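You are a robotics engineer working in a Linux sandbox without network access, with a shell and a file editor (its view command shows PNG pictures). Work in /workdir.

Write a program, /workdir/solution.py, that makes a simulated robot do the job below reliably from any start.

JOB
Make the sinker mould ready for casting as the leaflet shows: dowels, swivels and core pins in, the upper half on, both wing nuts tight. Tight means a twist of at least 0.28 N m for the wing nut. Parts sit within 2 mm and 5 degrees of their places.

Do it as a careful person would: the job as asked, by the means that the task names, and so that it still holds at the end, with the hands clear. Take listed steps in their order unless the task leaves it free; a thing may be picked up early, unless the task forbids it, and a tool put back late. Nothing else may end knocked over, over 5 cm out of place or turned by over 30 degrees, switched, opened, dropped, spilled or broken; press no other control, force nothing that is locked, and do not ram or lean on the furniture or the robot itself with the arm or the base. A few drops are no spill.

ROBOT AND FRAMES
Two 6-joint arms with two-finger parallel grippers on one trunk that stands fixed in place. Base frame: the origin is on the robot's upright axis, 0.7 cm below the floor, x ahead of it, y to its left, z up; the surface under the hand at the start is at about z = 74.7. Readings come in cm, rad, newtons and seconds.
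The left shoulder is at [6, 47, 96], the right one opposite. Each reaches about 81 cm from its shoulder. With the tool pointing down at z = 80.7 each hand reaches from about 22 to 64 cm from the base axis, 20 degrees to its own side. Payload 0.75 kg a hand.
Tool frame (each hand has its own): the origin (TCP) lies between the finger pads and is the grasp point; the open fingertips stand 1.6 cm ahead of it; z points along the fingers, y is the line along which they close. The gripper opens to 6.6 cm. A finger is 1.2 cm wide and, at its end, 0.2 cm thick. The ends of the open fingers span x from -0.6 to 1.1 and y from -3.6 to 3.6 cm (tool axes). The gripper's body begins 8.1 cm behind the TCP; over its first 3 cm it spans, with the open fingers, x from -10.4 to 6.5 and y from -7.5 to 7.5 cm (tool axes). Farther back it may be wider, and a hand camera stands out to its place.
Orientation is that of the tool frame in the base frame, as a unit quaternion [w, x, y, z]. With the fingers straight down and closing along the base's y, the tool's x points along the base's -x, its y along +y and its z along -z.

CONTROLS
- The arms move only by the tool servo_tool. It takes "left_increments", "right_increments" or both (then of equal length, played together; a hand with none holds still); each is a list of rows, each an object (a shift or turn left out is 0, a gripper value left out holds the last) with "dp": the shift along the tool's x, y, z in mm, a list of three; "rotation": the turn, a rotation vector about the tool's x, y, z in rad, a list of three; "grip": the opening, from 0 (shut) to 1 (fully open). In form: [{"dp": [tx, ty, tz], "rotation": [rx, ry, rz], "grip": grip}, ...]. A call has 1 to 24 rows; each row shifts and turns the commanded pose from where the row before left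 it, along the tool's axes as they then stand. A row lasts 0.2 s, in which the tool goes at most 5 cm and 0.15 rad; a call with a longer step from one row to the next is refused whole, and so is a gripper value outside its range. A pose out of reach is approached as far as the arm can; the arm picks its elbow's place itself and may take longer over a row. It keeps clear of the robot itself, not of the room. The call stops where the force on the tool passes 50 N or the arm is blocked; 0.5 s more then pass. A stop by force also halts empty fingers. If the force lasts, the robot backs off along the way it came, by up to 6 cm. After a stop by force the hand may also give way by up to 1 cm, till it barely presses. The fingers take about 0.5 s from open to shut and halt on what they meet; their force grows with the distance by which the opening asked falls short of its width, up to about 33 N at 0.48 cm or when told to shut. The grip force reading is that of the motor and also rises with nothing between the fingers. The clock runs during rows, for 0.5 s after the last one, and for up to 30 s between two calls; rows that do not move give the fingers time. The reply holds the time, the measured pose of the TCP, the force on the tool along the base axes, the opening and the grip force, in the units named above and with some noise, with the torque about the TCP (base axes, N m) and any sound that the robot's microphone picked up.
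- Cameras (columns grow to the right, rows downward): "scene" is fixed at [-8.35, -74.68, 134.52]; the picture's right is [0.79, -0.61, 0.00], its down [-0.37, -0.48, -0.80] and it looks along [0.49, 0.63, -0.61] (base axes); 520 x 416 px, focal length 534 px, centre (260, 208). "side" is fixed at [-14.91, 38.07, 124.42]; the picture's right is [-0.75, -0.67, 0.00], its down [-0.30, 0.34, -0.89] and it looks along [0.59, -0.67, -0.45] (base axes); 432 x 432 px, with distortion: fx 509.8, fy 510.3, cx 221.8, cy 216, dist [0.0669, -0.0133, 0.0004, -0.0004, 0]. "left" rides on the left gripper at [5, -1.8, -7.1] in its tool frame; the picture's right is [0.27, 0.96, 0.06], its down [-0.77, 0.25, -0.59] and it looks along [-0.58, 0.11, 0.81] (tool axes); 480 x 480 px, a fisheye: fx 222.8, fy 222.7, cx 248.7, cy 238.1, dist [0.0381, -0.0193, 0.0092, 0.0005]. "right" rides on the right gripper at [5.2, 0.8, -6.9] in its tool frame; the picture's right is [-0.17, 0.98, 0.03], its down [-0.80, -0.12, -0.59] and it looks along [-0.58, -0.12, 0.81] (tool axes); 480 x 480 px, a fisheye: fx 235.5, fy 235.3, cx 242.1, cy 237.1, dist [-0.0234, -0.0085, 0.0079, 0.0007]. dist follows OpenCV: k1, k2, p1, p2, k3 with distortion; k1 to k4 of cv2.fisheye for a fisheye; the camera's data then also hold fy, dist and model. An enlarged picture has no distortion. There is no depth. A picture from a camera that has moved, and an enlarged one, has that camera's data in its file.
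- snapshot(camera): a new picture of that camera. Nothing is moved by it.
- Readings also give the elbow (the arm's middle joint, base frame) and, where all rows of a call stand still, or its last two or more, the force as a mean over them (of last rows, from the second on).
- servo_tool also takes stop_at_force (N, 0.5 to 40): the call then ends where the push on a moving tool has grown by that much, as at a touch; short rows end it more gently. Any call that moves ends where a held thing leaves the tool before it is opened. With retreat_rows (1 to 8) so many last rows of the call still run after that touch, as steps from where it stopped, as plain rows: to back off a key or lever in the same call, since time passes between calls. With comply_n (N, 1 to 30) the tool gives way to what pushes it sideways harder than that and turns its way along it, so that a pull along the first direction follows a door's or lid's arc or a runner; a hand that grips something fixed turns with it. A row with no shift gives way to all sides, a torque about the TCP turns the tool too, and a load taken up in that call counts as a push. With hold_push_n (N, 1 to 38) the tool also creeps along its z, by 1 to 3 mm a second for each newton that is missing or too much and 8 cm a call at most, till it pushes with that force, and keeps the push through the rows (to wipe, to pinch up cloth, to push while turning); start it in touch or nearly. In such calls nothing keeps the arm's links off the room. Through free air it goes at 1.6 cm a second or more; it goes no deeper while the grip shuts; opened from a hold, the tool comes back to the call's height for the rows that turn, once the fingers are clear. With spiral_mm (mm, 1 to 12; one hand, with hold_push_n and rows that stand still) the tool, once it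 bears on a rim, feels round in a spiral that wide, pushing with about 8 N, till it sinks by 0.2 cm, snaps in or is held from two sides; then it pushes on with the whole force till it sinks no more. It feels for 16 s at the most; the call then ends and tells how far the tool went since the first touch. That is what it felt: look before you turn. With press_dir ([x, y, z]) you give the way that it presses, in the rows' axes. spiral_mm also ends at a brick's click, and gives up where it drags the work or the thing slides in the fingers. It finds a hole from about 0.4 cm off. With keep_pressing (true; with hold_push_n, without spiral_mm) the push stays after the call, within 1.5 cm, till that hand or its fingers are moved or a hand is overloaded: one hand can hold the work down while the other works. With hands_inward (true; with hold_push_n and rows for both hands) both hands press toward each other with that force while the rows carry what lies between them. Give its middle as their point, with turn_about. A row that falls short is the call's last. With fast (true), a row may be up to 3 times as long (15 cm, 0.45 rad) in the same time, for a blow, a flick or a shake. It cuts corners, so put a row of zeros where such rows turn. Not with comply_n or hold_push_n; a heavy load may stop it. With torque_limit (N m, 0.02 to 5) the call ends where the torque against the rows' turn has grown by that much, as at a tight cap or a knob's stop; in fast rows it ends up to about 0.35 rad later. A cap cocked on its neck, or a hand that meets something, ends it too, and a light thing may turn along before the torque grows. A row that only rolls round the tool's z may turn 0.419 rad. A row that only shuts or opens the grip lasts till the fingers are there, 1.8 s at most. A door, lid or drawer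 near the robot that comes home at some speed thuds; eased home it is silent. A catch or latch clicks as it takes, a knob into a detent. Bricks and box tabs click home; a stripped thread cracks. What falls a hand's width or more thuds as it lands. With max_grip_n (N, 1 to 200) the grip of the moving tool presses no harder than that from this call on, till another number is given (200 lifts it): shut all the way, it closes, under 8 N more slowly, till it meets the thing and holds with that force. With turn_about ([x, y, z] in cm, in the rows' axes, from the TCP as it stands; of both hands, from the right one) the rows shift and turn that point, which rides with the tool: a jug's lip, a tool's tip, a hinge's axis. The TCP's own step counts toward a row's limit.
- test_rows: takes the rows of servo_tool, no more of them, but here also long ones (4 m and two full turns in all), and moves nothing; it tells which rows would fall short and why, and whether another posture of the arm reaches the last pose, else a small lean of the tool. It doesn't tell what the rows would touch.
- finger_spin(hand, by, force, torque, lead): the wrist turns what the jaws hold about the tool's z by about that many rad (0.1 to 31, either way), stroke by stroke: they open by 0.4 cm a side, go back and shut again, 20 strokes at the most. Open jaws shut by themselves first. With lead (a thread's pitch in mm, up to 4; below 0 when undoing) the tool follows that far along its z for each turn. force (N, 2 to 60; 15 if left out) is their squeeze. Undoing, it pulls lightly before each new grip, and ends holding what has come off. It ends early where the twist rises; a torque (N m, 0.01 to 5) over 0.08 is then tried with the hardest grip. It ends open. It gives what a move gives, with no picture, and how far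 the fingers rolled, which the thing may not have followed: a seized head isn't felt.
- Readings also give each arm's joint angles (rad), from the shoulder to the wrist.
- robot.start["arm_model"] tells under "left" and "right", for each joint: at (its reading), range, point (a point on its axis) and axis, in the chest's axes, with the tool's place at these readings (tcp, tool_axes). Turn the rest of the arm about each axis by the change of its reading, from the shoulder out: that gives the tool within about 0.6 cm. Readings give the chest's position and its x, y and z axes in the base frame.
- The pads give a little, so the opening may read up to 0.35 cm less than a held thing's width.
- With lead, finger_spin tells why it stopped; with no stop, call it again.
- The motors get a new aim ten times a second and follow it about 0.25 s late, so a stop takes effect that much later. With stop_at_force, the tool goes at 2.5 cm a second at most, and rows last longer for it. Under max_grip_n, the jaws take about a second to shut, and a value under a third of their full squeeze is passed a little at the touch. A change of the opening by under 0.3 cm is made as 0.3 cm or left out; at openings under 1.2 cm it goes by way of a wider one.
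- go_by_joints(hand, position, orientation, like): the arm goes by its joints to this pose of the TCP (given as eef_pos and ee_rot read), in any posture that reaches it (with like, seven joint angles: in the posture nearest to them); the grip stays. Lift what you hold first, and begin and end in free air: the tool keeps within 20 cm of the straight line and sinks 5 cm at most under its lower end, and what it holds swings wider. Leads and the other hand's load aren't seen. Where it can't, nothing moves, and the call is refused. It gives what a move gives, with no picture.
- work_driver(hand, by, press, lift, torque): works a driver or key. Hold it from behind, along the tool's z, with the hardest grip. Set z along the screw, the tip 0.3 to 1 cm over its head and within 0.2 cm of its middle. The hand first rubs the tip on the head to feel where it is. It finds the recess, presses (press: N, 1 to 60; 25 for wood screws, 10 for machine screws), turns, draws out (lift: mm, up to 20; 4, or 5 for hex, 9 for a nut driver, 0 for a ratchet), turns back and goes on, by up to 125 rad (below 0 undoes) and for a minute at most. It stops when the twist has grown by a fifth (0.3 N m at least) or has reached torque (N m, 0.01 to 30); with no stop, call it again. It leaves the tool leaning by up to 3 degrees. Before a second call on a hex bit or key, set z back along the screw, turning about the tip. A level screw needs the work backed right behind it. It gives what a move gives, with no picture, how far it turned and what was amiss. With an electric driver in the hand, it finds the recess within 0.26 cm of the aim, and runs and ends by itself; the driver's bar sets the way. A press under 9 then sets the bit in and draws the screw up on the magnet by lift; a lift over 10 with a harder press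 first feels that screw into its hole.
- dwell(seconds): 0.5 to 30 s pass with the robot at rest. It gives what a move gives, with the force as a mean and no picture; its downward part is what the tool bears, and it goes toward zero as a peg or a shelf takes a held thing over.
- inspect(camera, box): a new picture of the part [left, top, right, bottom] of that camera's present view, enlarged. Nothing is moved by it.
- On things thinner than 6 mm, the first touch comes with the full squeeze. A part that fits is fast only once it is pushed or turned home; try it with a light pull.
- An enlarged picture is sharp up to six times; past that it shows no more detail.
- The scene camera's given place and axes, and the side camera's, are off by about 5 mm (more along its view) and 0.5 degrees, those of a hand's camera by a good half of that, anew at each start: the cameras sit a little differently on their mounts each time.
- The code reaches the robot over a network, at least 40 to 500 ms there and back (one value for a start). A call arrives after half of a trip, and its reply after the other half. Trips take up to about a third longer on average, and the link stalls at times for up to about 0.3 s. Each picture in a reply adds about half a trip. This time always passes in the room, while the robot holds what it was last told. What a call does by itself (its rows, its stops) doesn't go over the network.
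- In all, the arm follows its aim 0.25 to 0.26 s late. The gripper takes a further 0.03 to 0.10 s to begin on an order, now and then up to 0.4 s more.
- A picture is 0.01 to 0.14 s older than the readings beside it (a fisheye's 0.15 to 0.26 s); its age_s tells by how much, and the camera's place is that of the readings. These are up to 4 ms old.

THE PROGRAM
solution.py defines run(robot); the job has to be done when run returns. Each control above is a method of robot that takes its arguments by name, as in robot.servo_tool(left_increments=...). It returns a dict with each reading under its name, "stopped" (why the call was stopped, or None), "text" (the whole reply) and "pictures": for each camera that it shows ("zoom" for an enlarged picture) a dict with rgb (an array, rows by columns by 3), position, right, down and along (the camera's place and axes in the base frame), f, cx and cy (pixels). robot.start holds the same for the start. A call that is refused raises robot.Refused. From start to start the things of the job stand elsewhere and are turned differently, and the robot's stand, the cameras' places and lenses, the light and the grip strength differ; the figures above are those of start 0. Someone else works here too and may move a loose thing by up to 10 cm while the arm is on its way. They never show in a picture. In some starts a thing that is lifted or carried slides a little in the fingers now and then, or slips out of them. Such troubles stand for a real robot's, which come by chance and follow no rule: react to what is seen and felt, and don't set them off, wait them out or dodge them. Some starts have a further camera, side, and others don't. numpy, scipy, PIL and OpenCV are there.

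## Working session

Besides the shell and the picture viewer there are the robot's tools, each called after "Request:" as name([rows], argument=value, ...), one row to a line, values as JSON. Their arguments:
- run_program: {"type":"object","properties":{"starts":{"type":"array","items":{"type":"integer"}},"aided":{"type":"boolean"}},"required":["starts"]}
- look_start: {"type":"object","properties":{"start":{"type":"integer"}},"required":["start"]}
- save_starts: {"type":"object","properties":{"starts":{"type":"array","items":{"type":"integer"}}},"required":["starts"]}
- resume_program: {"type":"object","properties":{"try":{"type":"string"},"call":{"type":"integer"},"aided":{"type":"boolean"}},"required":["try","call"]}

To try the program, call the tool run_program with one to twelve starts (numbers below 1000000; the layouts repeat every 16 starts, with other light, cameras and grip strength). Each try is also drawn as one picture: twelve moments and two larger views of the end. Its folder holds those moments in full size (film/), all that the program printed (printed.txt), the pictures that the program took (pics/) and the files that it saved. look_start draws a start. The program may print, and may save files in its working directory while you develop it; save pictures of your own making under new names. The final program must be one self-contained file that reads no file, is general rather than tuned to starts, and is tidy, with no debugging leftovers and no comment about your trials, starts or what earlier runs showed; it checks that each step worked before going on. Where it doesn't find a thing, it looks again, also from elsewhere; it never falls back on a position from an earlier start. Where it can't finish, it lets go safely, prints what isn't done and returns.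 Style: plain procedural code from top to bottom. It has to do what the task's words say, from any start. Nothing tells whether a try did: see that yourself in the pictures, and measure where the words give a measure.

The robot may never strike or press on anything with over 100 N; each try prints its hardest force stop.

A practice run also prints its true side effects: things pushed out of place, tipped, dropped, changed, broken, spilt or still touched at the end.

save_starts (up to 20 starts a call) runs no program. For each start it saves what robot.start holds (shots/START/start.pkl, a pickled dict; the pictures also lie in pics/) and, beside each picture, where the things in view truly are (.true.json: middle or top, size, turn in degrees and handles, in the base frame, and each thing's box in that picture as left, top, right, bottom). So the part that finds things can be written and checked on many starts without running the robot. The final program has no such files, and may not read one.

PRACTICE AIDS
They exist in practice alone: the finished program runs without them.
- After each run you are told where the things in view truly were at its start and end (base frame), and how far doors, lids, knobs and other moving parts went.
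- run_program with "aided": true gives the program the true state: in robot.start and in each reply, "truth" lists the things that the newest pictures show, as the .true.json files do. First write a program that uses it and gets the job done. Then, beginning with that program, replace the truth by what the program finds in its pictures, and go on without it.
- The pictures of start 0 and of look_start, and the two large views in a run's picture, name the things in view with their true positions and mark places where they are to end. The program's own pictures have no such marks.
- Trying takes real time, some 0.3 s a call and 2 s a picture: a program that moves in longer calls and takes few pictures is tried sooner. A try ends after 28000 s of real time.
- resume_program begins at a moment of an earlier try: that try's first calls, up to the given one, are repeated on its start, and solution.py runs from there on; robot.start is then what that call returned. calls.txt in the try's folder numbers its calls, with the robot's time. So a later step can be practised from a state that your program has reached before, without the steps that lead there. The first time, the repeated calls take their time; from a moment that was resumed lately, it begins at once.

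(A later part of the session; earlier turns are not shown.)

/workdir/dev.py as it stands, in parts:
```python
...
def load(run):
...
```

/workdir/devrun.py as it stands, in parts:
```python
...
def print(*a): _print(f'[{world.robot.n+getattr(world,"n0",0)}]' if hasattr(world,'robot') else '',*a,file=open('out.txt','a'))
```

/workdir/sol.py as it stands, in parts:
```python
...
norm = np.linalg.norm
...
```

```bash
cd /workdir; grep -hv sight runs/007_*/out.txt
```

```text
[3] found [ 45.048 -12.258  74.858] 0.6872793850000001
[23] Traceback (most recent call last):
  File "solution.py", line 612, in run
    try: _run(_dev.Rec(robot))
         ~~~~^^^^^^^^^^^^^^^^^
  File "solution.py", line 585, in run
    calibrate(arm); park(arm)
    ~~~~~~~~~^^^^^
  File "solution.py", line 539, in calibrate
    travel(arm, visited[-1], 2)
    ~~~~~~^^^^^^^^^^^^^^^^^^^^^
  File "solution.py", line 447, in travel
    return follow(arm, joints, rest=rest)
  File "solution.py", line 205, in follow
    return play(arm, np.array(aims + aims[-1:] * rest), **options)
  File "solution.py", line 182, in play
    world.reply = world.robot.servo_tool(**{arm.hand + '_increments': rows}, **options)
                  ~~~~~~~~~~~~~~~~~~~~~~^^^^^^^^^^^^^^^^^^^^^^^^^^^^^^^^^^^^^^^^^^^^^^^
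  File "/workdir/dev.py", line 15, in g
    try: r=f(**kw)
           ~^^^^^^
           ~~~~~~~~~~~~^^
Refused: row 2 steps farther than a row can; nothing moved

[23] real 21 cpu 2
[3] found [56.386  1.504 76.126] 0.6541927750000001
[51] Traceback (most recent call last):
  File "solution.py", line 612, in run
    try: _run(_dev.Rec(robot))
         ~~~~^^^^^^^^^^^^^^^^^
  File "solution.py", line 585, in run
    calibrate(arm); park(arm)
    ~~~~~~~~~^^^^^
  File "solution.py", line 539, in calibrate
    travel(arm, visited[-1], 2)
    ~~~~~~^^^^^^^^^^^^^^^^^^^^^
  File "solution.py", line 447, in travel
    return follow(arm, joints, rest=rest)
  File "solution.py", line 205, in follow
    return play(arm, np.array(aims + aims[-1:] * rest), **options)
  File "solution.py", line 182, in play
    world.reply = world.robot.servo_tool(**{arm.hand + '_increments': rows}, **options)
                  ~~~~~~~~~~~~~~~~~~~~~~^^^^^^^^^^^^^^^^^^^^^^^^^^^^^^^^^^^^^^^^^^^^^^^
  File "/workdir/dev.py", line 15, in g
    try: r=f(**kw)
           ~^^^^^^
           ~~~~~~~~~~~~^^
Refused: row 2 steps farther than a row can; nothing moved

[51] real 57 cpu 4
```

```bash
cd /workdir; python3 - <<'E'
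import dev,numpy as np
L=dev.load('runs/007_start0')
for e in [e for e in L if e[1]=='servo_tool'][-3:]:
    r=list(e[2].values())[0]; print(np.round([np.linalg.norm(x['dp']) for x in r]),np.round([np.linalg.norm(x['rotation']) for x in r],3), e[3].get('right_joint angles'),e[3].get('stopped'))
E
```

```text
[ 8. 21. 21. 21. 21. 21. 20. 20. 20. 20. 19. 19. 19. 18. 18. 18. 17. 17.
 17. 17. 16. 16. 16. 15.] [0.039 0.109 0.109 0.108 0.107 0.109 0.108 0.108 0.107 0.108 0.108 0.108
 0.107 0.108 0.109 0.108 0.108 0.108 0.11  0.11  0.11  0.11  0.112 0.112] [0.714, -0.157, 0.0, 2.752, -0.552, 0.452, 0.358] None
[15. 14. 14. 14. 13. 13. 13. 12. 12.  5.  0.  0.] [0.112 0.112 0.115 0.115 0.115 0.116 0.118 0.118 0.119 0.048 0.    0.   ] [0.714, -0.154, 0.0, 2.752, -0.569, 0.452, 0.37] None
[10. 21. 20. 19. 19. 17. 17. 16. 15. 15. 14. 14. 14. 13. 12. 12. 11. 11.
 11. 10. 10.  9.  9.  4.] [0.1   0.241 0.238 0.228 0.228 0.215 0.212 0.205 0.195 0.194 0.183 0.178
 0.177 0.166 0.162 0.161 0.153 0.148 0.148 0.145 0.137 0.136 0.136 0.054] None None
```

```bash
cd /workdir && ls && cat src/a_head.py src/b_arm.py
```

```text
G.pkl
__pycache__
build.sh
dev.py
devrun.py
devtail.py
fits.pkl
fits2.pkl
lib0.py
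mont.py
pics
plot.py
rough.pkl
runs
shots
sol.py
solution.py
src
start0
t1.py
t2.py
t3.py
t4.py
t5.py
t6.py
t7.py
tmp
vis0.py
x1.py
"""Make the sinker mould ready for casting.

Lengths are in cm and poses are 4 x 4 matrices.  The working frame is that of the lower mould half, which is screwed
to the bench: origin in the middle of its top face, x along it, y to its back, z up.  Both arms calibrate themselves
by looking at it.  Shapes are given at their nominal size; world.size is the measured factor on all of them.
"""
from types import SimpleNamespace

import cv2
import numpy as np
from scipy.optimize import least_squares
from scipy.spatial.transform import Rotation

BENCH, PLATE, STUD_TOP, LID = -2.8, -2.22, 3.13, 1.8    # nominal heights of bench, base plate, studs and upper half
JAW = 6.6                                               # widest opening
UP = np.array([0., 0., 1.])

world = SimpleNamespace()
inv = np.linalg.inv
norm = np.linalg.norm


class Trouble(Exception):
    """A step did not work out."""


# ---------------------------------------------------------------- poses

def rot(vector):
    return Rotation.from_rotvec(vector).as_matrix()


def rotvec(matrix):
    return Rotation.from_matrix(matrix[..., :3, :3]).as_rotvec()


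def frame(place=(0, 0, 0), turn=(0, 0, 0)):
    """Pose (or poses) from a place and a rotation vector."""
    place, turn = np.broadcast_arrays(np.asarray(place, float), np.asarray(turn, float))
    pose = np.zeros(place.shape[:-1] + (4, 4))
    pose[..., :3, :3], pose[..., :3, 3], pose[..., 3, 3] = rot(turn.copy()), place, 1
    return pose


def spin(axis, angle):
    """Turn (or turns) about the x, y or z axis."""
    return frame(turn=np.multiply.outer(angle, np.eye(3)[axis]))


def raised(pose, height):
    return frame(UP * height) @ pose


def apply(pose, points):
    return np.asarray(points) @ pose[:3, :3].T + pose[:3, 3]


def unit(vector):
    return vector / (norm(vector, axis=-1, keepdims=True) + 1e-12)


def yaw_of(pose):
    return np.arctan2(pose[1, 0], pose[0, 0])


def offset(pose, goal):
    """Shift and turn, in outer axes, that take a pose to the goal."""
    return np.r_[goal[:3, 3] - pose[:3, 3], rotvec(goal[:3, :3] @ pose[:3, :3].T)]


def nudged(pose, change):
    out = frame(turn=change[3:]) @ pose
    out[:3, 3] = pose[:3, 3] + change[:3]
    return out


def grid(*axes):
    return np.stack(np.meshgrid(*axes, indexing='ij'), -1).reshape(-1, len(axes)).astype(float)


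# ---------------------------------------------------------------- arms

SLACK = np.array([2.5, 11., 5., 2., 3., 2.]) / 1000     # half the band in which friction holds each joint, rad
JOINT_LOW = np.array([-2.9, -1.7, .52, -2.9, .3, -2.92])
JOINT_HIGH = np.array([2.9, 1.2, 2.9, 2.9, 2.12, 2.92])


def read_pose(reply, hand):
    pose = frame(reply[hand + '_eef_pos'])
    pose[:3, :3] = Rotation.from_quat(np.roll(reply[hand + '_ee_rot'], -1)).as_matrix()
    return pose


def camera_pose(picture):
    pose = frame(picture['position'])
    pose[:3, :3] = rot(rotvec(np.array([picture['right'], picture['down'], picture['along']]).T))
    return pose


def make_arm(start, hand):
    model, lens = start['arm_model'][hand], start['pictures'][hand]
    shoulder, elbow, wrist = np.array(model['point'])[[1, 3, 5]]
    outward = np.cross(model['axis'][1], UP)
    arm = SimpleNamespace(
        hand=hand, sign=np.sign(model['axis'][0][2]), shoulder=shoulder + start['chest position'],
        links=(norm(elbow - shoulder), norm(wrist - elbow), norm(model['tcp'] - wrist)),
        crank=np.arctan2((elbow - shoulder) @ outward, (elbow - shoulder)[2]) - model['at'][1],
        lens=lens, mount=inv(read_pose(start, hand)) @ camera_pose(lens),
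        zero=np.zeros(6), base=np.eye(4), mount_error=np.eye(4), sightings=[], heading=np.zeros(6), opening=JAW)
    arm.aim = joints_for(arm, read_pose(start, hand))
    return arm


def forward(arm, joints):
    """Tool pose (or poses) in the robot's base frame."""
    q = np.moveaxis(joints, -1, 0)
    upper, fore, tool = (frame(UP * length) for length in arm.links)
    return (frame(arm.shoulder) @ spin(2, arm.sign * q[0]) @ spin(1, q[1] + arm.crank) @ upper
            @ spin(1, q[2] - arm.crank) @ fore @ spin(2, arm.sign * q[3]) @ spin(1, q[4])
            @ spin(2, arm.sign * q[5]) @ tool)


def joints_for(arm, pose):
    """Joint angles for a tool pose (or poses) in the base frame; the arm is straight where it is too short."""
    upper, fore, tool = arm.links
    wrist = pose[..., :3, 3] - tool * pose[..., :3, 2] - arm.shoulder
    swing = np.arctan2(wrist[..., 1], wrist[..., 0])
    bend = np.arccos(np.clip(((wrist ** 2).sum(-1) - upper ** 2 - fore ** 2) / (2 * upper * fore), -1, 1))
    lean = (np.arctan2(norm(wrist[..., :2], axis=-1), wrist[..., 2])
            - np.arctan2(fore * np.sin(bend), upper + fore * np.cos(bend)))
    rest = spin(1, -lean - bend) @ spin(2, -swing) @ pose
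    return np.stack([arm.sign * swing, lean - arm.crank, bend + arm.crank,
                     arm.sign * np.arctan2(rest[..., 1, 2], rest[..., 0, 2]), np.arccos(np.clip(rest[..., 2, 2], -1, 1)),
                     arm.sign * np.arctan2(rest[..., 2, 1], -rest[..., 2, 0])], -1)


def tool_at(arm, joints):
    """True tool pose at these joint readings."""
    return arm.base @ forward(arm, joints + arm.zero)


def solve(arm, pose):
    """Joint readings at which the tool truly has this pose."""
    return joints_for(arm, inv(arm.base) @ pose) - arm.zero


def leeway(joints):
    """How far the joints are from their limits; below zero is out of reach."""
    return np.minimum(joints - JOINT_LOW, JOINT_HIGH - joints).min(-1)


def joints_now(arm):
    return np.delete(world.reply[arm.hand + '_joint angles'], 2)


def correction(arm):
    """Takes poses as the robot reads them to true ones."""
    return tool_at(arm, joints_now(arm)) @ inv(forward(arm, joints_now(arm)))


def tool_now(arm):
    return correction(arm) @ read_pose(world.reply, arm.hand)


def gap_now(arm):
    return world.reply[arm.hand + '_finger_gap']


def jacobian(arm):
    joints = joints_now(arm)
    here = tool_at(arm, joints)
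    return np.array([offset(here, there) for there in tool_at(arm, joints + 1e-4 * np.eye(6))]).T / 1e-4


def play(arm, aims, **options):
    """Command one set of joint angles a row.  Gives the reason if the robot stopped on the way."""
    for first in range(0, len(aims), 24):
        path = np.vstack([arm.aim, aims[first:first + 24]])
        poses = forward(arm, path)
        rows = [{'dp': (step[:3, 3] * 10).tolist(), 'rotation': rotvec(step).tolist(), 'grip': arm.opening / JAW}
                for step in inv(poses[:-1]) @ poses[1:]]
        world.reply = world.robot.servo_tool(**{arm.hand + '_increments': rows}, **options)
        arm.aim = path[-1]
        if world.reply['stopped']:
            arm.aim, arm.heading = joints_now(arm), np.zeros(6)
            return world.reply['stopped']
    return None


def follow(arm, way, pace=3.5, rest=0, **options):
    """Move the joints through the readings in `way`, with a soft start and end, making up for their friction."""
    way = np.vstack([joints_now(arm), way])
    lead = arm.aim - way[0] - arm.heading * SLACK
    fine = np.vstack([way[0]] + [np.linspace(a, b, 9)[1:] for a, b in zip(way, way[1:])])
    poses = forward(arm, fine)
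    steps = inv(poses[:-1]) @ poses[1:]
    rows = np.r_[0, np.cumsum(np.maximum(norm(steps[:, :3, 3], axis=1) / pace, norm(rotvec(steps), axis=1) / .105))]
    speed = np.r_[.4, np.ones(int(rows[-1] + .2)), .4] if rows[-1] > .4 else np.ones(1)
    marks = np.cumsum(speed) / speed.sum() * rows[-1]
    aims, last = [], way[0]
    for joints in np.array([np.interp(marks, rows, column) for column in fine.T]).T:
        moves = abs(joints - last) > 4e-4
        arm.heading, last = np.where(moves, np.sign(joints - last), arm.heading), np.where(moves, joints, last)
        aims.append(joints + lead + arm.heading * SLACK)
    return play(arm, np.array(aims + aims[-1:] * rest), **options)


def glide(arm, goal, pace=2., rest=0, **options):
    """Move the tool in a straight line."""
    here = tool_now(arm)
    way = [solve(arm, nudged(here, offset(here, goal) * part)) for part in np.linspace(0, 1, 7)]
    return follow(arm, np.array(way[1:]) + joints_now(arm) - way[0], pace, rest, **options)


def settle(arm, goal, across=.04, height=.12, angle=.012, tries=10):
    """Correct the tool's pose until it is this near the goal.  Sticky joints are not reversed for a trifle."""
    allowed = np.array([across, across, height, angle, angle, angle])
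    for _ in range(tries):
        error = offset(tool_now(arm), goal)
        if norm(error[:2]) < across and (abs(error) < allowed).all():
            return True
        slope, stiff = jacobian(arm) / allowed[:, None], np.full(6, 3.)
        for _ in range(3):
            change = np.linalg.solve(slope.T @ slope + np.diag(stiff ** 2), slope.T @ (error / allowed))
            if (abs(error[2:]) < allowed[2:]).all():
                stiff[:3] = np.where(change[:3] * arm.heading[:3] < 0, 1e5, stiff[:3])
        follow(arm, joints_now(arm) + .85 * change)
    return False


def set_jaws(arm, opening, **options):
    arm.opening = float(np.clip(opening, 0, JAW))
    play(arm, arm.aim[None], **options)
```

```bash
cd /workdir && cat src/c_see.py src/d_shapes.py
```

```text
# ---------------------------------------------------------------- pictures

def look(arm, points, margin=0.):
    """An enlarged picture of the hand camera that holds these points."""
    local = apply(inv(tool_now(arm) @ arm.mount @ arm.mount_error), points)
    lens = arm.lens
    angle = np.minimum(np.arctan2(norm(local[:, :2], axis=1), local[:, 2]), 1.05)
    radius = lens['f'] * angle * np.polyval(np.r_[lens['dist'][3::-1], 1], angle ** 2)
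    spots = unit(local[:, :2]) * radius[:, None] + [lens['cx'], lens['cy']]
    middle, half = (spots.max(0) + spots.min(0)) / 2, np.maximum(np.ptp(spots, axis=0) / 2 + margin, 30)
    box = np.clip([middle - half, middle + half], 0, lens['rgb'].shape[1::-1])
    picture = world.robot.inspect(camera=arm.hand, box=box.round().astype(int).ravel().tolist())['pictures']['zoom']
    return make_view(picture, correction(arm) @ camera_pose(picture) @ arm.mount_error)


def make_view(picture, pose):
    return SimpleNamespace(rgb=picture['rgb'], tones={0: 16 * np.sqrt(picture['rgb'].astype(np.float32) + 4)},
                           pose=pose, read=camera_pose(picture), focal=picture['f'],
                           centre=np.array([picture['cx'], picture['cy']]) - .5)


def pixels(view, points):
    local = apply(inv(view.pose), points)
    return local[..., :2] / np.maximum(local[..., 2:], .1) * view.focal + view.centre


def in_view(view, spots):
    return ((spots > 2) & (spots < np.array(view.rgb.shape[1::-1]) - 3)).all(-1)


def tones(view, blur):
    if blur not in view.tones:
        view.tones[blur] = cv2.GaussianBlur(view.tones[0], (0, 0), blur)
    return view.tones[blur]


def sample(image, spots):
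    spots = spots.astype(np.float32)
    return cv2.remap(image, spots[..., 0], spots[..., 1], cv2.INTER_LINEAR, borderMode=cv2.BORDER_REPLICATE)


def trace(view, outline, pose):
    """A shape's visible edges: their points, pixels, normals in the picture and signs."""
    edge = outline(apply(inv(pose), view.pose[:3, 3]) / world.size)
    points = edge[:, :3] * world.size
    spots = pixels(view, apply(pose, points))
    along = unit(pixels(view, apply(pose, points + .01 * edge[:, 3:6])) - spots)
    return points, spots, along[:, ::-1] * [1, -1], edge[:, 6]


def nearest_edges(view, spots, normals, signs, reach):
    """Distance along each normal to the likeliest edge in the picture, and that edge's contrast."""
    step = max(1, round(reach / 10))
    ticks = np.arange(-int(reach / step) - 2, int(reach / step) + 3) * step
    strip = sample(tones(view, .7 * step), spots[:, None] + normals[:, None] * ticks[:, None])
    change = (strip[:, 2:] - strip[:, :-2]) / 2
    contrast = np.sqrt((change ** 2).mean(2)) * (signs[:, None] * change.mean(2) >= 0)
    before, here, after = contrast[:, :-2], contrast[:, 1:-1], contrast[:, 2:]
    peak = (here >= before) & (here > after)
    places = ticks[2:-2] + peak * step * .5 * (before - after) / np.minimum(before - 2 * here + after, -1e-6)
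    best = np.arange(len(spots)), np.argmax(peak * here / (here + 8) * np.exp(-(places / reach) ** 2), 1)
    return places[best], (here * peak)[best] * in_view(view, spots)


def fit(views, outline, guess, spread, reaches=(12, 8, 5, 3, 2, 2)):
    """Lay a shape's edges onto those in the pictures.  `spread` says how far off the guess may be, in the shape's
    own axes.  Gives the pose, and the share of its edges that were found."""
    pose, prior = guess, np.diag(1 / np.square(spread))
    for reach in reaches:
        found = []
        for view in views:
            points, spots, normals, signs = trace(view, outline, pose)
            distance, contrast = nearest_edges(view, spots, normals, signs, reach)
            found.append((view, points, normals, spots + normals * distance[:, None], contrast))
        for width in np.array([.6, .4, .25]) * reach:
            away = inv(guess) @ pose
            matrix, pull, hits = prior.copy(), -prior @ np.r_[away[:3, 3], rotvec(away)], []
            for view, points, normals, goals, contrast in found:
                seen = inv(view.pose) @ pose
                local = apply(seen, points)
                miss = ((goals - pixels(view, apply(pose, points))) * normals).sum(1)
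                depth = np.maximum(local[:, 2:], .1)
                slope = np.c_[normals, -(normals * local[:, :2] / depth).sum(1)] * view.focal / depth @ seen[:3, :3]
                slope = np.c_[slope, np.cross(points, slope)]
                weight = contrast ** 2 / (contrast ** 2 + 16) / (1 + (miss / width) ** 2) ** 2 / (.6 * reach) ** 2
                matrix += slope.T @ (slope * weight[:, None])
                pull += slope.T @ (weight * miss)
                hits += list(((abs(miss) < .55 * reach) & (contrast > 2.5))[in_view(view, goals)])
            change = np.linalg.solve(matrix, pull)
            pose = pose @ frame(change[:3], change[3:])
    return pose, np.sum(hits) / max(len(hits), 12)


def top_view(view, centre, half, cell):
    """The picture as it falls on the level plane through `centre`: tones, where they are valid, and the points."""
    ticks = np.arange(-round(half / cell), round(half / cell) + 1) * cell
    points = grid(ticks, ticks, [0]).reshape(len(ticks), len(ticks), 3) + centre
    spots = pixels(view, points)
    grain = norm(pixels(view, centre + [cell, 0, 0]) - pixels(view, centre))
    return sample(tones(view, max(.7, round(.4 * grain))), spots), in_view(view, spots), points


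def edge_field(image, valid):
    """Edge directions as complex numbers of twice the angle, near 1 in size wherever an edge is clear."""
    slope = (cv2.Sobel(image, cv2.CV_32F, 0, 1) + 1j * cv2.Sobel(image, cv2.CV_32F, 1, 0)) / 8
    field = (slope ** 2).mean(2)
    field *= valid / (abs(field) + 16)
    return cv2.GaussianBlur(field.real, (0, 0), .8) + 1j * cv2.GaussianBlur(field.imag, (0, 0), .8)


def cast(view, points, height):
    """Where the lines of sight through these points meet a level plane."""
    eye = view.pose[:3, 3]
    return eye + (points - eye) * (height - eye[2]) / (points[..., 2:] - eye[2])


def search(view, outline, poses, radius, cell, extent):
    """Slide a shape over a level plane, from each of the poses (which share their place).  Best matches first."""
    centre = poses[0][:3, 3]
    field = edge_field(*top_view(view, centre, radius + extent, cell)[:2])
    span = round(radius / cell)
    windows = np.lib.stride_tricks.sliding_window_view(field, (2 * span + 1, 2 * span + 1))
    matches = []
    for pose in poses:
        edge = outline(apply(inv(pose), view.pose[:3, 3]) / world.size)[::2]
        flat = cast(view, apply(pose, edge[:, :3] * world.size), centre[2])
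        along = unit(cast(view, apply(pose, edge[:, :3] * world.size + .01 * edge[:, 3:6]), centre[2]) - flat)
        cells = np.clip(np.round((flat - centre) / cell).astype(int) + len(windows) // 2, 0, len(windows) - 1)
        wanted = -((along[:, 0] - 1j * along[:, 1]) ** 2).astype(np.complex64)
        scores = np.tensordot(wanted, windows[cells[:, 0], cells[:, 1]], 1).real / len(edge)
        shift = (np.array(np.unravel_index(scores.argmax(), scores.shape)) - span) * cell
        nearer = (view.pose[2, 3] - pose[2, 3]) / (view.pose[2, 3] - centre[2])
        matches.append((scores.max(), frame([*shift * nearer, 0]) @ pose))
    return sorted(matches, key=lambda match: -match[0])


# ---------------------------------------------------------------- shapes
# An outline gives the edges that show from the point `eye`, one row each: point, direction and a sign, which is 1
# where the left side is the lighter one, -1 where it is the darker one and 0 where that is open.

def line(start, end, count, sign=0):
    start, end = np.array(start, float), np.array(end, float)
    parts = (np.arange(count)[:, None] + .5) / count
    return np.c_[start + (end - start) * parts, np.tile(unit(end - start), (count, 1)), np.full(count, sign)]


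def arc(centre, wide, deep, count, sign=0, start=0., end=2 * np.pi):
    angle = start + (end - start) * (np.arange(count) + .5) / count
    cos, sin, none = np.cos(angle), np.sin(angle), np.zeros(count)
    return np.c_[np.c_[wide * cos, deep * sin, none] + centre, -wide * sin, deep * cos, none, none + sign]


def flanks(eye, start, end, radius, count, sign=0):
    """The two sides of a round rod; the sign is that of its inside."""
    start, end = np.array(start, float), np.array(end, float)
    axis = unit(end - start)
    toward = eye - start - axis * ((eye - start) @ axis)
    near = min(1., radius / (norm(toward) + 1e-9))
    front, side = unit(toward) * radius * near, np.cross(axis, unit(toward)) * radius * np.sqrt(1 - near ** 2)
    return np.r_[line(start + front + side, end + front + side, count, sign),
                 line(end + front - side, start + front - side, count, sign)]


def behind(eye, edge, low, high):
    """Which edge points a box hides."""
    way = eye - edge[:, :3] + 1e-9
    first, second = (np.array(low) + .02 - edge[:, :3]) / way, (np.array(high) - .02 - edge[:, :3]) / way
    return np.maximum(np.minimum(first, second).max(1), 0) < np.minimum(np.maximum(first, second).min(1), 1)


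def mould_outline(eye):
    edge = [line([9.7, 2.81, 0], [-9.7, 2.81, 0], 40), line([-11.4, -5.8, PLATE], [11.4, -5.8, PLATE], 24)]
    for x in (-5.8, 0, 5.8):
        edge += [arc([x, .1, 0], 1.195, 1.195, 26, -1, -1.07, 4.21), line([x + .487, -2.7, 0], [x + .487, -1.1, 0], 6, -1),
                 line([x - .487, -1.1, 0], [x - .487, -2.7, 0], 6, -1)]
    for end in (-1, 1):
        edge += [line([9.8 * end, -2.7, 0], [9.8 * end, 2.7, 0], 14), arc([7.3 * end, 1.9, 0], .405, .405, 16, -1),
                 line([11.59 * end, -5.6, PLATE], [11.59 * end, 3.1, PLATE], 10),
                 flanks(eye, [8.5 * end, 0, .3], [8.5 * end, 0, 3], .4, 6), arc([8.5 * end, 0, STUD_TOP], .3, .3, 8)]
        edge += [line([a * end, -2.81, 0], [b * end, -2.81, 0], 6) for a, b in ((.6, 2.55), (3.25, 5.2), (6.4, 9.7))]
        edge += [arc([10.7 * end, y, -2.15], .335, .335, 10, 1) for y in (-4.8, 2.2)]
        for side in (-1, 1):
            x = 2.9 * end
            edge += [arc([x, .2, 0], 1, 1.59, 14, -1, 1.57 * side + .3, 1.57 * side + 2.84),
                     line([x + .232 * side, -2.1 - .6 * side, 0], [x + .232 * side, -2.1 + .6 * side, 0], 5, -1),
                     line([x + .232 * side, 2.2 - .3 * side, 0], [x + .232 * side, 2.2 + .3 * side, 0], 3, -1),
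                     line([x + .485 * side, -5.3, -.74], [x + .485 * side, -3.9, -.74], 4),
                     line([x - .4, -4.61 + .79 * side, -.74], [x + .4, -4.61 + .79 * side, -.74], 2)]
    edge = np.vstack(edge)
    return edge[~behind(eye, edge, [-9.95, -2.95, PLATE], [9.95, 2.95, 0])]
```

```bash
cd /workdir && cat src/e_calib.py; cat build.sh devrun.py devtail.py dev.py x1.py mont.py
```

```text
# ---------------------------------------------------------------- finding the mould and calibrating the arms on it

MOULD_CORNERS = np.r_[grid([-11.6, 11.6], [-5.8, 3.2], [PLATE]), grid([-9.8, 9.8], [-2.8, 2.8], [0])]
SIGHT = unit(np.array([-.12, 0, 1]))                    # a line of sight that the fingers leave free, in tool axes


def viewpoints(arm, target, distances):
    """Joint readings from which the hand camera sees the target, and how slanted each view is."""
    choices = grid(np.radians(np.arange(0, 61, 10)), np.radians(np.arange(0, 360, 20)),
                   np.radians(np.arange(0, 360, 30)), distances)
    slant, bearing, roll, distance = choices.T
    poses = (frame(target) @ spin(2, bearing) @ spin(1, slant) @ frame(distance[:, None] * UP) @ spin(2, roll - bearing)
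             @ spin(1, np.pi - np.arcsin(SIGHT[0])) @ frame(-arm.mount[:3, 3]))
    joints = solve(arm, poses)
    good = (leeway(joints) > .05) & (poses[:, 2, 3] > 7) & (poses[:, 1, 3] < 3)
    return joints[good], slant[good]


def travel(arm, joints, rest=1):
    return follow(arm, joints, rest=rest)


def go_look(arm, target, distance, slanted=0.):
    """Bring the hand camera to about this distance from the target, by as small a move as may be."""
    joints, slant = viewpoints(arm, target, [distance])
    if not len(joints):
        return False
    travel(arm, joints[np.argmin(abs(slant - slanted) + .15 * norm(joints - joints_now(arm), axis=1))])
    return True


def park(arm):
    travel(arm, np.array([0, -.3, 2.1, 0, 1.2, 0]), 0)


def spot_mould(view, guess, turns, radius):
    """Pose of the lower half in a picture, searched round a guess; None if it does not show."""
    eye, spread = view.pose[:3, 3], [3, 3, 3, .2, .2, .2]
    poses = [frame((guess[:3, 3] - eye) * farther) @ guess @ spin(2, turn)
             for farther in (0, -.05, .05, -.1, .1) for turn in np.radians(turns)]
    for _, pose in search(view, mould_outline, poses, radius, .25, 15)[:6]:
        pose, _ = fit([view], mould_outline, pose, spread, (12, 10, 8, 6))
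        pose, share = fit([view], mould_outline, pose, spread, (6, 4, 3, 2, 2))
        if share > .72 and in_view(view, trace(view, mould_outline, pose)[1]).mean() > .6:
            return pose
    return None


def find_mould():
    """Look over the bench until the lower half shows, and make it the working frame."""
    between = np.mean([tool_now(arm)[1, 3] for arm in world.arms])
    for ahead, aside in ((48, 0), (48, -18), (48, 18), (36, 0), (58, 0), (48, -36), (48, 36)):
        target = frame([ahead, between + aside, 77], [0, 0, -np.pi / 2])
        for arm in world.arms:
            arm.base = inv(target)
        arm, other = sorted(world.arms, key=lambda arm: norm(arm.shoulder - target[:3, 3]))
        park(other)
        if go_look(arm, np.zeros(3), 36):
            view = look(arm, grid([-24, 24], [-15, 15], [0]))
            pose = spot_mould(view, np.eye(4), np.arange(-40, 41, 4), 16)
            if pose is not None:
                world.base = inv(target @ frame(pose[:3, 3], UP * yaw_of(pose)))
                for arm in world.arms:
                    arm.base = world.base
                return
    raise Trouble('the lower half is nowhere to be seen')


def set_errors(values):
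    """Take on these errors of the parts' size and of each arm, given in units of how large they tend to be."""
    world.errors, world.size = values, 1 + .06 * values[0]
    for arm, own in zip(world.arms, values[1:].reshape(2, 18)):
        arm.zero = own[:6] * [.02, .012, .012, .05, .03, .05]
        arm.mount_error = frame(own[6:9] * .3, own[9:12] * .006)
        arm.base = frame(own[12:15] * 3, own[15:] * [.006, .006, .1]) @ world.base


def fit_errors():
    """Find the errors that best explain all sightings of the lower half."""
    def misfit(values):
        set_errors(values)
        parts = [values]
        for arm in world.arms:
            if arm.sightings:
                joints, mounts, seen = (np.array(column) for column in zip(*arm.sightings))
                seen[:, :3, 3] *= world.size
                poses = tool_at(arm, joints) @ mounts @ arm.mount_error @ seen
                miss = np.c_[poses[:, :3, 3] / .04, rotvec(poses) / .003]
                parts.append((miss / (1 + (miss ** 2).sum(1, keepdims=True) / 25) ** .25).ravel())
        return np.concatenate(parts)
    set_errors(least_squares(misfit, world.errors, method='lm', max_nfev=500, ftol=1e-4).x)


def add_sighting(arm, view, pose):
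    seen = inv(view.pose) @ pose
    seen[:3, 3] /= world.size
    arm.sightings.append((joints_now(arm), inv(forward(arm, joints_now(arm))) @ view.read, seen))
    fit_errors()


def calibrate(arm):
    """Look at the lower half from postures that differ as much as they can."""
    visited = [joints_now(arm)]
    while len(arm.sightings) < 11:
        if len(visited) > 22:
            raise Trouble(f'the {arm.hand} hand camera does not make out the lower half')
        known = len(arm.sightings) > 2
        joints, slant = viewpoints(arm, np.array([0, -1, 0]), [17, 23, 30, 38] if known else [30, 38])
        novelty = norm((joints[:, None] - visited) * [3, 2, 1.5, 1.5, 1.5, .6], axis=2).min(1)
        visited.append(joints[np.argmax(np.minimum(novelty, 9 if known else .8) - slant ** 2
                                        - .1 * norm(joints - visited[-1], axis=1))])
        travel(arm, visited[-1], 2)
        view = look(arm, MOULD_CORNERS * world.size, 6 if known else 25)
        pose = spot_mould(view, np.eye(4), [0] if known else np.arange(-9, 10, 3), 3 if known else 8)
        if pose is not None:
            print('sight', arm.hand, offset(np.eye(4), pose).round(3), round(world.size, 4))  #DEV
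            add_sighting(arm, view, pose)


def begin(robot):
    world.__dict__.clear()
    world.__dict__.update(robot=robot, reply=robot.start, size=1., errors=np.zeros(37),
                          arms=[make_arm(robot.start, hand) for hand in ('left', 'right')])


#!/bin/bash
cd /workdir; cat src/*.py devrun.py $1 devtail.py > solution.py; cat src/*.py > sol.py; python3 -c "import ast;ast.parse(open('solution.py').read())"

# ---- development wrapper
import sys as _sys; _sys.path.insert(0,'/workdir')
import dev as _dev, pickle as _pk, time as _time
np.set_printoptions(precision=3,suppress=True,linewidth=200)
cv2.setNumThreads(1)
_look=look
def look(arm,points,margin=0.):
    v=_look(arm,points,margin); v.n=world.robot.n
    world.robot.note(view=v.n,pose=v.pose,size=world.size,hand=arm.hand,tool=tool_now(arm),gap=gap_now(arm),base=arm.base,by=_sys._getframe(1).f_code.co_name,tag=getattr(world,'tag',None))
    return v
def state():
    d={k:v for k,v in world.__dict__.items() if k not in ('robot','reply')}
    return d
def checkpoint(name):
    _pk.dump(state(),open(f'ck_{world.robot.n+getattr(world,"n0",0)}_{name}.pkl','wb'))
def true_frame():
    A,B=[inv(a.base) for a in world.arms]
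    return frame((A[:3,3]+B[:3,3])/2,UP*np.mean([yaw_of(inv(a.base)) for a in world.arms]))
def truth0():
    import lib0,json,glob
    i=lib0.which(world.robot); seen={}
    for f in glob.glob(f'/workdir/shots/{i}/pics/*.true.json'):
        for t in json.load(open(f))['things']: seen[t['name'],tuple(t['centre'])]=t
    W=true_frame(); W[2,3]=min(t['foot_top_z'][0] for t in seen.values())+2.8*world.size
    return [(t['name'],inv(W)@frame(t['centre'],UP*np.radians(t['yaw']))) for t in seen.values()]
_print=print
def print(*a): _print(f'[{world.robot.n+getattr(world,"n0",0)}]' if hasattr(world,'robot') else '',*a,file=open('out.txt','a'))

_run=run
def run(robot):
    import traceback; t=_time.time()
    try: _run(_dev.Rec(robot))
    except Exception: print(traceback.format_exc()); _print('CRASH',traceback.format_exc()[-300:])
    print('real',round(_time.time()-t),'cpu',round(_time.process_time()))
"""Development helpers: recording proxy."""
import pickle, time, numpy as np, cv2
class Rec:
    def __init__(s, robot, fn='log.pkl'):
        s._r=robot; s.start=robot.start; s.Refused=robot.Refused; s._f=open(fn,'wb'); s.n=0
        s._dump('start',{},robot.start,0)
    def _dump(s,name,kw,r,dt):
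        r=dict(r); r['pictures']={c:{k:v for k,v in p.items() if k!='rgb'} for c,p in r.get('pictures',{}).items()}
        pickle.dump((s.n,name,kw,r,dt),s._f); s._f.flush()
    def note(s,**kw): pickle.dump((s.n,'note',kw,{},0),s._f); s._f.flush()
    def __getattr__(s,name):
        f=getattr(s._r,name)
        def g(**kw):
            t=time.time(); s.n+=1
            try: r=f(**kw)
            except s.Refused as e:
                s._dump(name,kw,{'refused':str(e)},time.time()-t); raise
            s._dump(name,kw,r,time.time()-t)
            for p in r.get('pictures',{}).values(): p['n']=s.n
            return r
        return g

import glob, os
class Lazy(dict):
    def __missing__(s,k):
        if k=='rgb': return cv2.imread(s['file'])[:,:,::-1].copy()
        raise KeyError(k)
def load(run):
    if not os.path.isdir(str(run)): run=glob.glob('/workdir/runs/%03d_*'%int(run))[0]
    out=[]; f=open(run+'/log.pkl','rb')
    files=sorted((int(os.path.basename(x).split('_')[0]),os.path.basename(x)[:-4].split('_')[1],x) for x in glob.glob(run+'/pics/*.png'))
    by={}
    for n,c,x in files: by.setdefault(c,[]).append(x)
    while True:
        try: e=pickle.load(f)
        except Exception: break
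        for c,p in list(e[3].get('pictures',{}).items()):
            p=Lazy(p); p['file']=by[c].pop(0) if by.get(c) else None; p['n']=e[0]; e[3]['pictures'][c]=p
        out.append(e)
    return out
def run(robot):
    begin(robot); t=_time.process_time()
    find_mould(); print('found',inv(world.base)[:3,3],_time.process_time()-t)
    for arm in sorted(world.arms,key=lambda a:norm(tool_now(a)[:3,3])):
        calibrate(arm); park(arm)
    print('size',world.size,_time.process_time()-t,world.reply['time_s'])
    for a in world.arms: print(inv(a.base)[:3,3],np.degrees(rotvec(inv(a.base))),np.degrees(a.zero),a.mount_error[:3,3])
    checkpoint('cal'); T=truth0(); rng=np.random.default_rng(0)
    for arm in world.arms:
        other=[a for a in world.arms if a is not arm][0]
        for name,P in T:
            if name.split()[-1] in ('pin','swivel','nut','half') and norm(apply(arm.base,arm.shoulder)-P[:3,3])<norm(apply(other.base,other.shoulder)-P[:3,3]):
                world.tag=(name,P); big=name.endswith('half')
                for sl in (0,.7):
                    if go_look(arm,P[:3,3],22,sl): look(arm,apply(P,grid([-10,10],[-3,3],[0]) if big else grid([-2.2,2.2],[-4.5,4.5] if 'core' in name else [-2.2,2.2],[0])),3)
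        for k in range(8):
            for _ in range(1000):
                G=frame(rng.uniform([-15,-12,7],[15,0,8]))@spin(2,rng.uniform(-3,3))@spin(1,np.pi+rng.uniform(-.4,.4))
                if leeway(solve(arm,G))>.03 and leeway(solve(arm,raised(G,3)))>.03: break
            travel(arm,solve(arm,raised(G,3)),0); out=[offset(tool_now(arm),raised(G,3))[:3]*10]
            for hh in (1,0):
                glide(arm,raised(G,hh)); out.append(offset(tool_now(arm),raised(G,hh))[:3]*10)
            for j in range(8):
                if settle(arm,G,.025,tries=1): break
                out.append(offset(tool_now(arm),G)[:3]*10)
            print(' '.join('(%.1f %.1f)'%(norm(o[:2]),o[2]) for o in out),np.degrees(offset(tool_now(arm),G)[3:]).round(1))
        park(arm)
import sys,cv2,numpy as np
def mont(files,out,cols=4,size=None):
    ims=[cv2.imread(f) if isinstance(f,str) else f for f in files]
    if size: ims=[cv2.resize(i,(size,int(size*i.shape[0]/i.shape[1])),interpolation=cv2.INTER_AREA if size<i.shape[1] else cv2.INTER_CUBIC) for i in ims]
    h=max(i.shape[0] for i in ims); w=max(i.shape[1] for i in ims)
    rows=(len(ims)+cols-1)//cols
    M=np.zeros((rows*h,cols*w,3),np.uint8)
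    for k,i in enumerate(ims):
        M[k//cols*h:k//cols*h+i.shape[0],k%cols*w:k%cols*w+i.shape[1]]=i
    cv2.imwrite(out,M)
if __name__=='__main__':
    mont(sys.argv[4:],sys.argv[1],int(sys.argv[2]),int(sys.argv[3]) or None)
```

```bash
cd /workdir && ls runs && cat > t8.py <<'E'
import dev, numpy as np, sol, sys, glob
np.set_printoptions(precision=3,suppress=True,linewidth=200)
for run in sorted(glob.glob('runs/007*')):
    L=dev.load(run); print(run, len(L))
    for n,name,kw,r,dt in L[-9:]:
        if name=='servo_tool':
            h=[k for k in kw if 'incr' in k][0]; rows=kw[h]
            print(n,h,len(rows),np.array([np.linalg.norm(x['rotation']) for x in rows]).round(2))
            print('  ',r.get(h.split('_')[0]+'_joint angles'), r.get('stopped'), r.get('refused'), [l for l in r.get('text','').split('\n') if not l.split(':')[0] in r][:6])
E
python3 t8.py; python3 - <<'E'
import pickle
s=pickle.load(open('/workdir/shots/0/start.pkl','rb'))
print(s['arm_model']['right'])
E
```

```text
002_start2
004_start0
005_start0
005_start11
005_start13
005_start2
005_start3
005_start5
006_start0
006_start3
007_start0
007_start3
runs/007_start0 32
17 right_increments 24 [0.07 0.12 0.12 0.11 0.11 0.11 0.11 0.11 0.11 0.11 0.11 0.11 0.11 0.11 0.11 0.11 0.11 0.11 0.11 0.11 0.11 0.11 0.04 0.  ]
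   [0.714, -0.157, 0.0, 2.752, -0.552, 0.452, 0.358] None None []
18 right_increments 1 [0.]
   [0.714, -0.157, 0.0, 2.752, -0.552, 0.452, 0.358] None None []
20 right_increments 24 [0.04 0.11 0.11 0.11 0.11 0.11 0.11 0.11 0.11 0.11 0.11 0.11 0.11 0.11 0.11 0.11 0.11 0.11 0.11 0.11 0.11 0.11 0.11 0.11]
   [0.714, -0.157, 0.0, 2.752, -0.552, 0.452, 0.358] None None []
21 right_increments 12 [0.11 0.11 0.11 0.11 0.11 0.12 0.12 0.12 0.12 0.05 0.   0.  ]
   [0.714, -0.154, 0.0, 2.752, -0.569, 0.452, 0.37] None None []
23 right_increments 24 [0.1  0.24 0.24 0.23 0.23 0.21 0.21 0.21 0.2  0.19 0.18 0.18 0.18 0.17 0.16 0.16 0.15 0.15 0.15 0.14 0.14 0.14 0.14 0.05]
   None None row 2 steps farther than a row can; nothing moved ['']
runs/007_start3 70
45 right_increments 24 [0.1 0.1 0.1 0.1 0.1 0.1 0.1 0.1 0.1 0.1 0.1 0.1 0.1 0.1 0.1 0.1 0.1 0.1 0.1 0.1 0.1 0.1 0.1 0.1]
   [0.867, 0.279, 0.0, 2.407, -0.438, 0.668, -0.253] None None []
46 right_increments 3 [0.04 0.   0.  ]
   [0.867, 0.279, 0.0, 2.407, -0.438, 0.668, -0.253] None None []
48 right_increments 24 [0.07 0.12 0.12 0.12 0.12 0.12 0.12 0.12 0.12 0.12 0.12 0.12 0.12 0.12 0.12 0.12 0.12 0.12 0.12 0.12 0.12 0.12 0.12 0.12]
   [0.867, 0.279, 0.0, 2.407, -0.438, 0.668, -0.253] None None []
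49 right_increments 4 [0.12 0.05 0.   0.  ]
   [0.866, 0.335, 0.0, 2.367, -0.45, 0.6, -0.387] None None []
51 right_increments 22 [0.07 0.21 0.21 0.21 0.2  0.2  0.19 0.18 0.18 0.17 0.17 0.15 0.15 0.15 0.14 0.14 0.13 0.13 0.13 0.05 0.   0.  ]
   None None row 2 steps farther than a row can; nothing moved ['']
{'at': [0.21642, -0.12113, 0.0, 1.62054, -0.00244, 1.65736, 0.21537], 'range': [[-3.05433, 3.05433], [-1.81514, 1.22173], [0.0, 0.0], [0.03491, 3.10669], [-3.05433, 3.05433], [-1.8326, 2.19911], [-3.05433, 3.05433]], 'point': [[6.0, -47.0, -4.81], [6.0, -47.0, 0.0], [6.0, -47.0, 0.0], [8.23, -46.51, 30.5], [27.72, -42.23, 31.93], [37.46, -40.08, 32.64], [37.31, -40.14, 22.17]], 'axis': [[0.0, 0.0, 1.0], [-0.2147, 0.9767, 0.0], [0.0, 0.0, 0.0], [-0.2147, 0.9767, 0.0], [0.9742, 0.2142, 0.0714], [-0.2146, 0.9767, -0.0024], [-0.0142, -0.0056, -0.9999]], 'slides': [False, False, False, False, False, False, False], 'tcp': [37.18, -40.2, 12.67], 'tool_axes': [[-0.9999, 0.0001, 0.0134], [0.0, 1.0, -0.0056], [-0.0134, -0.0056, -0.9999]]}
```

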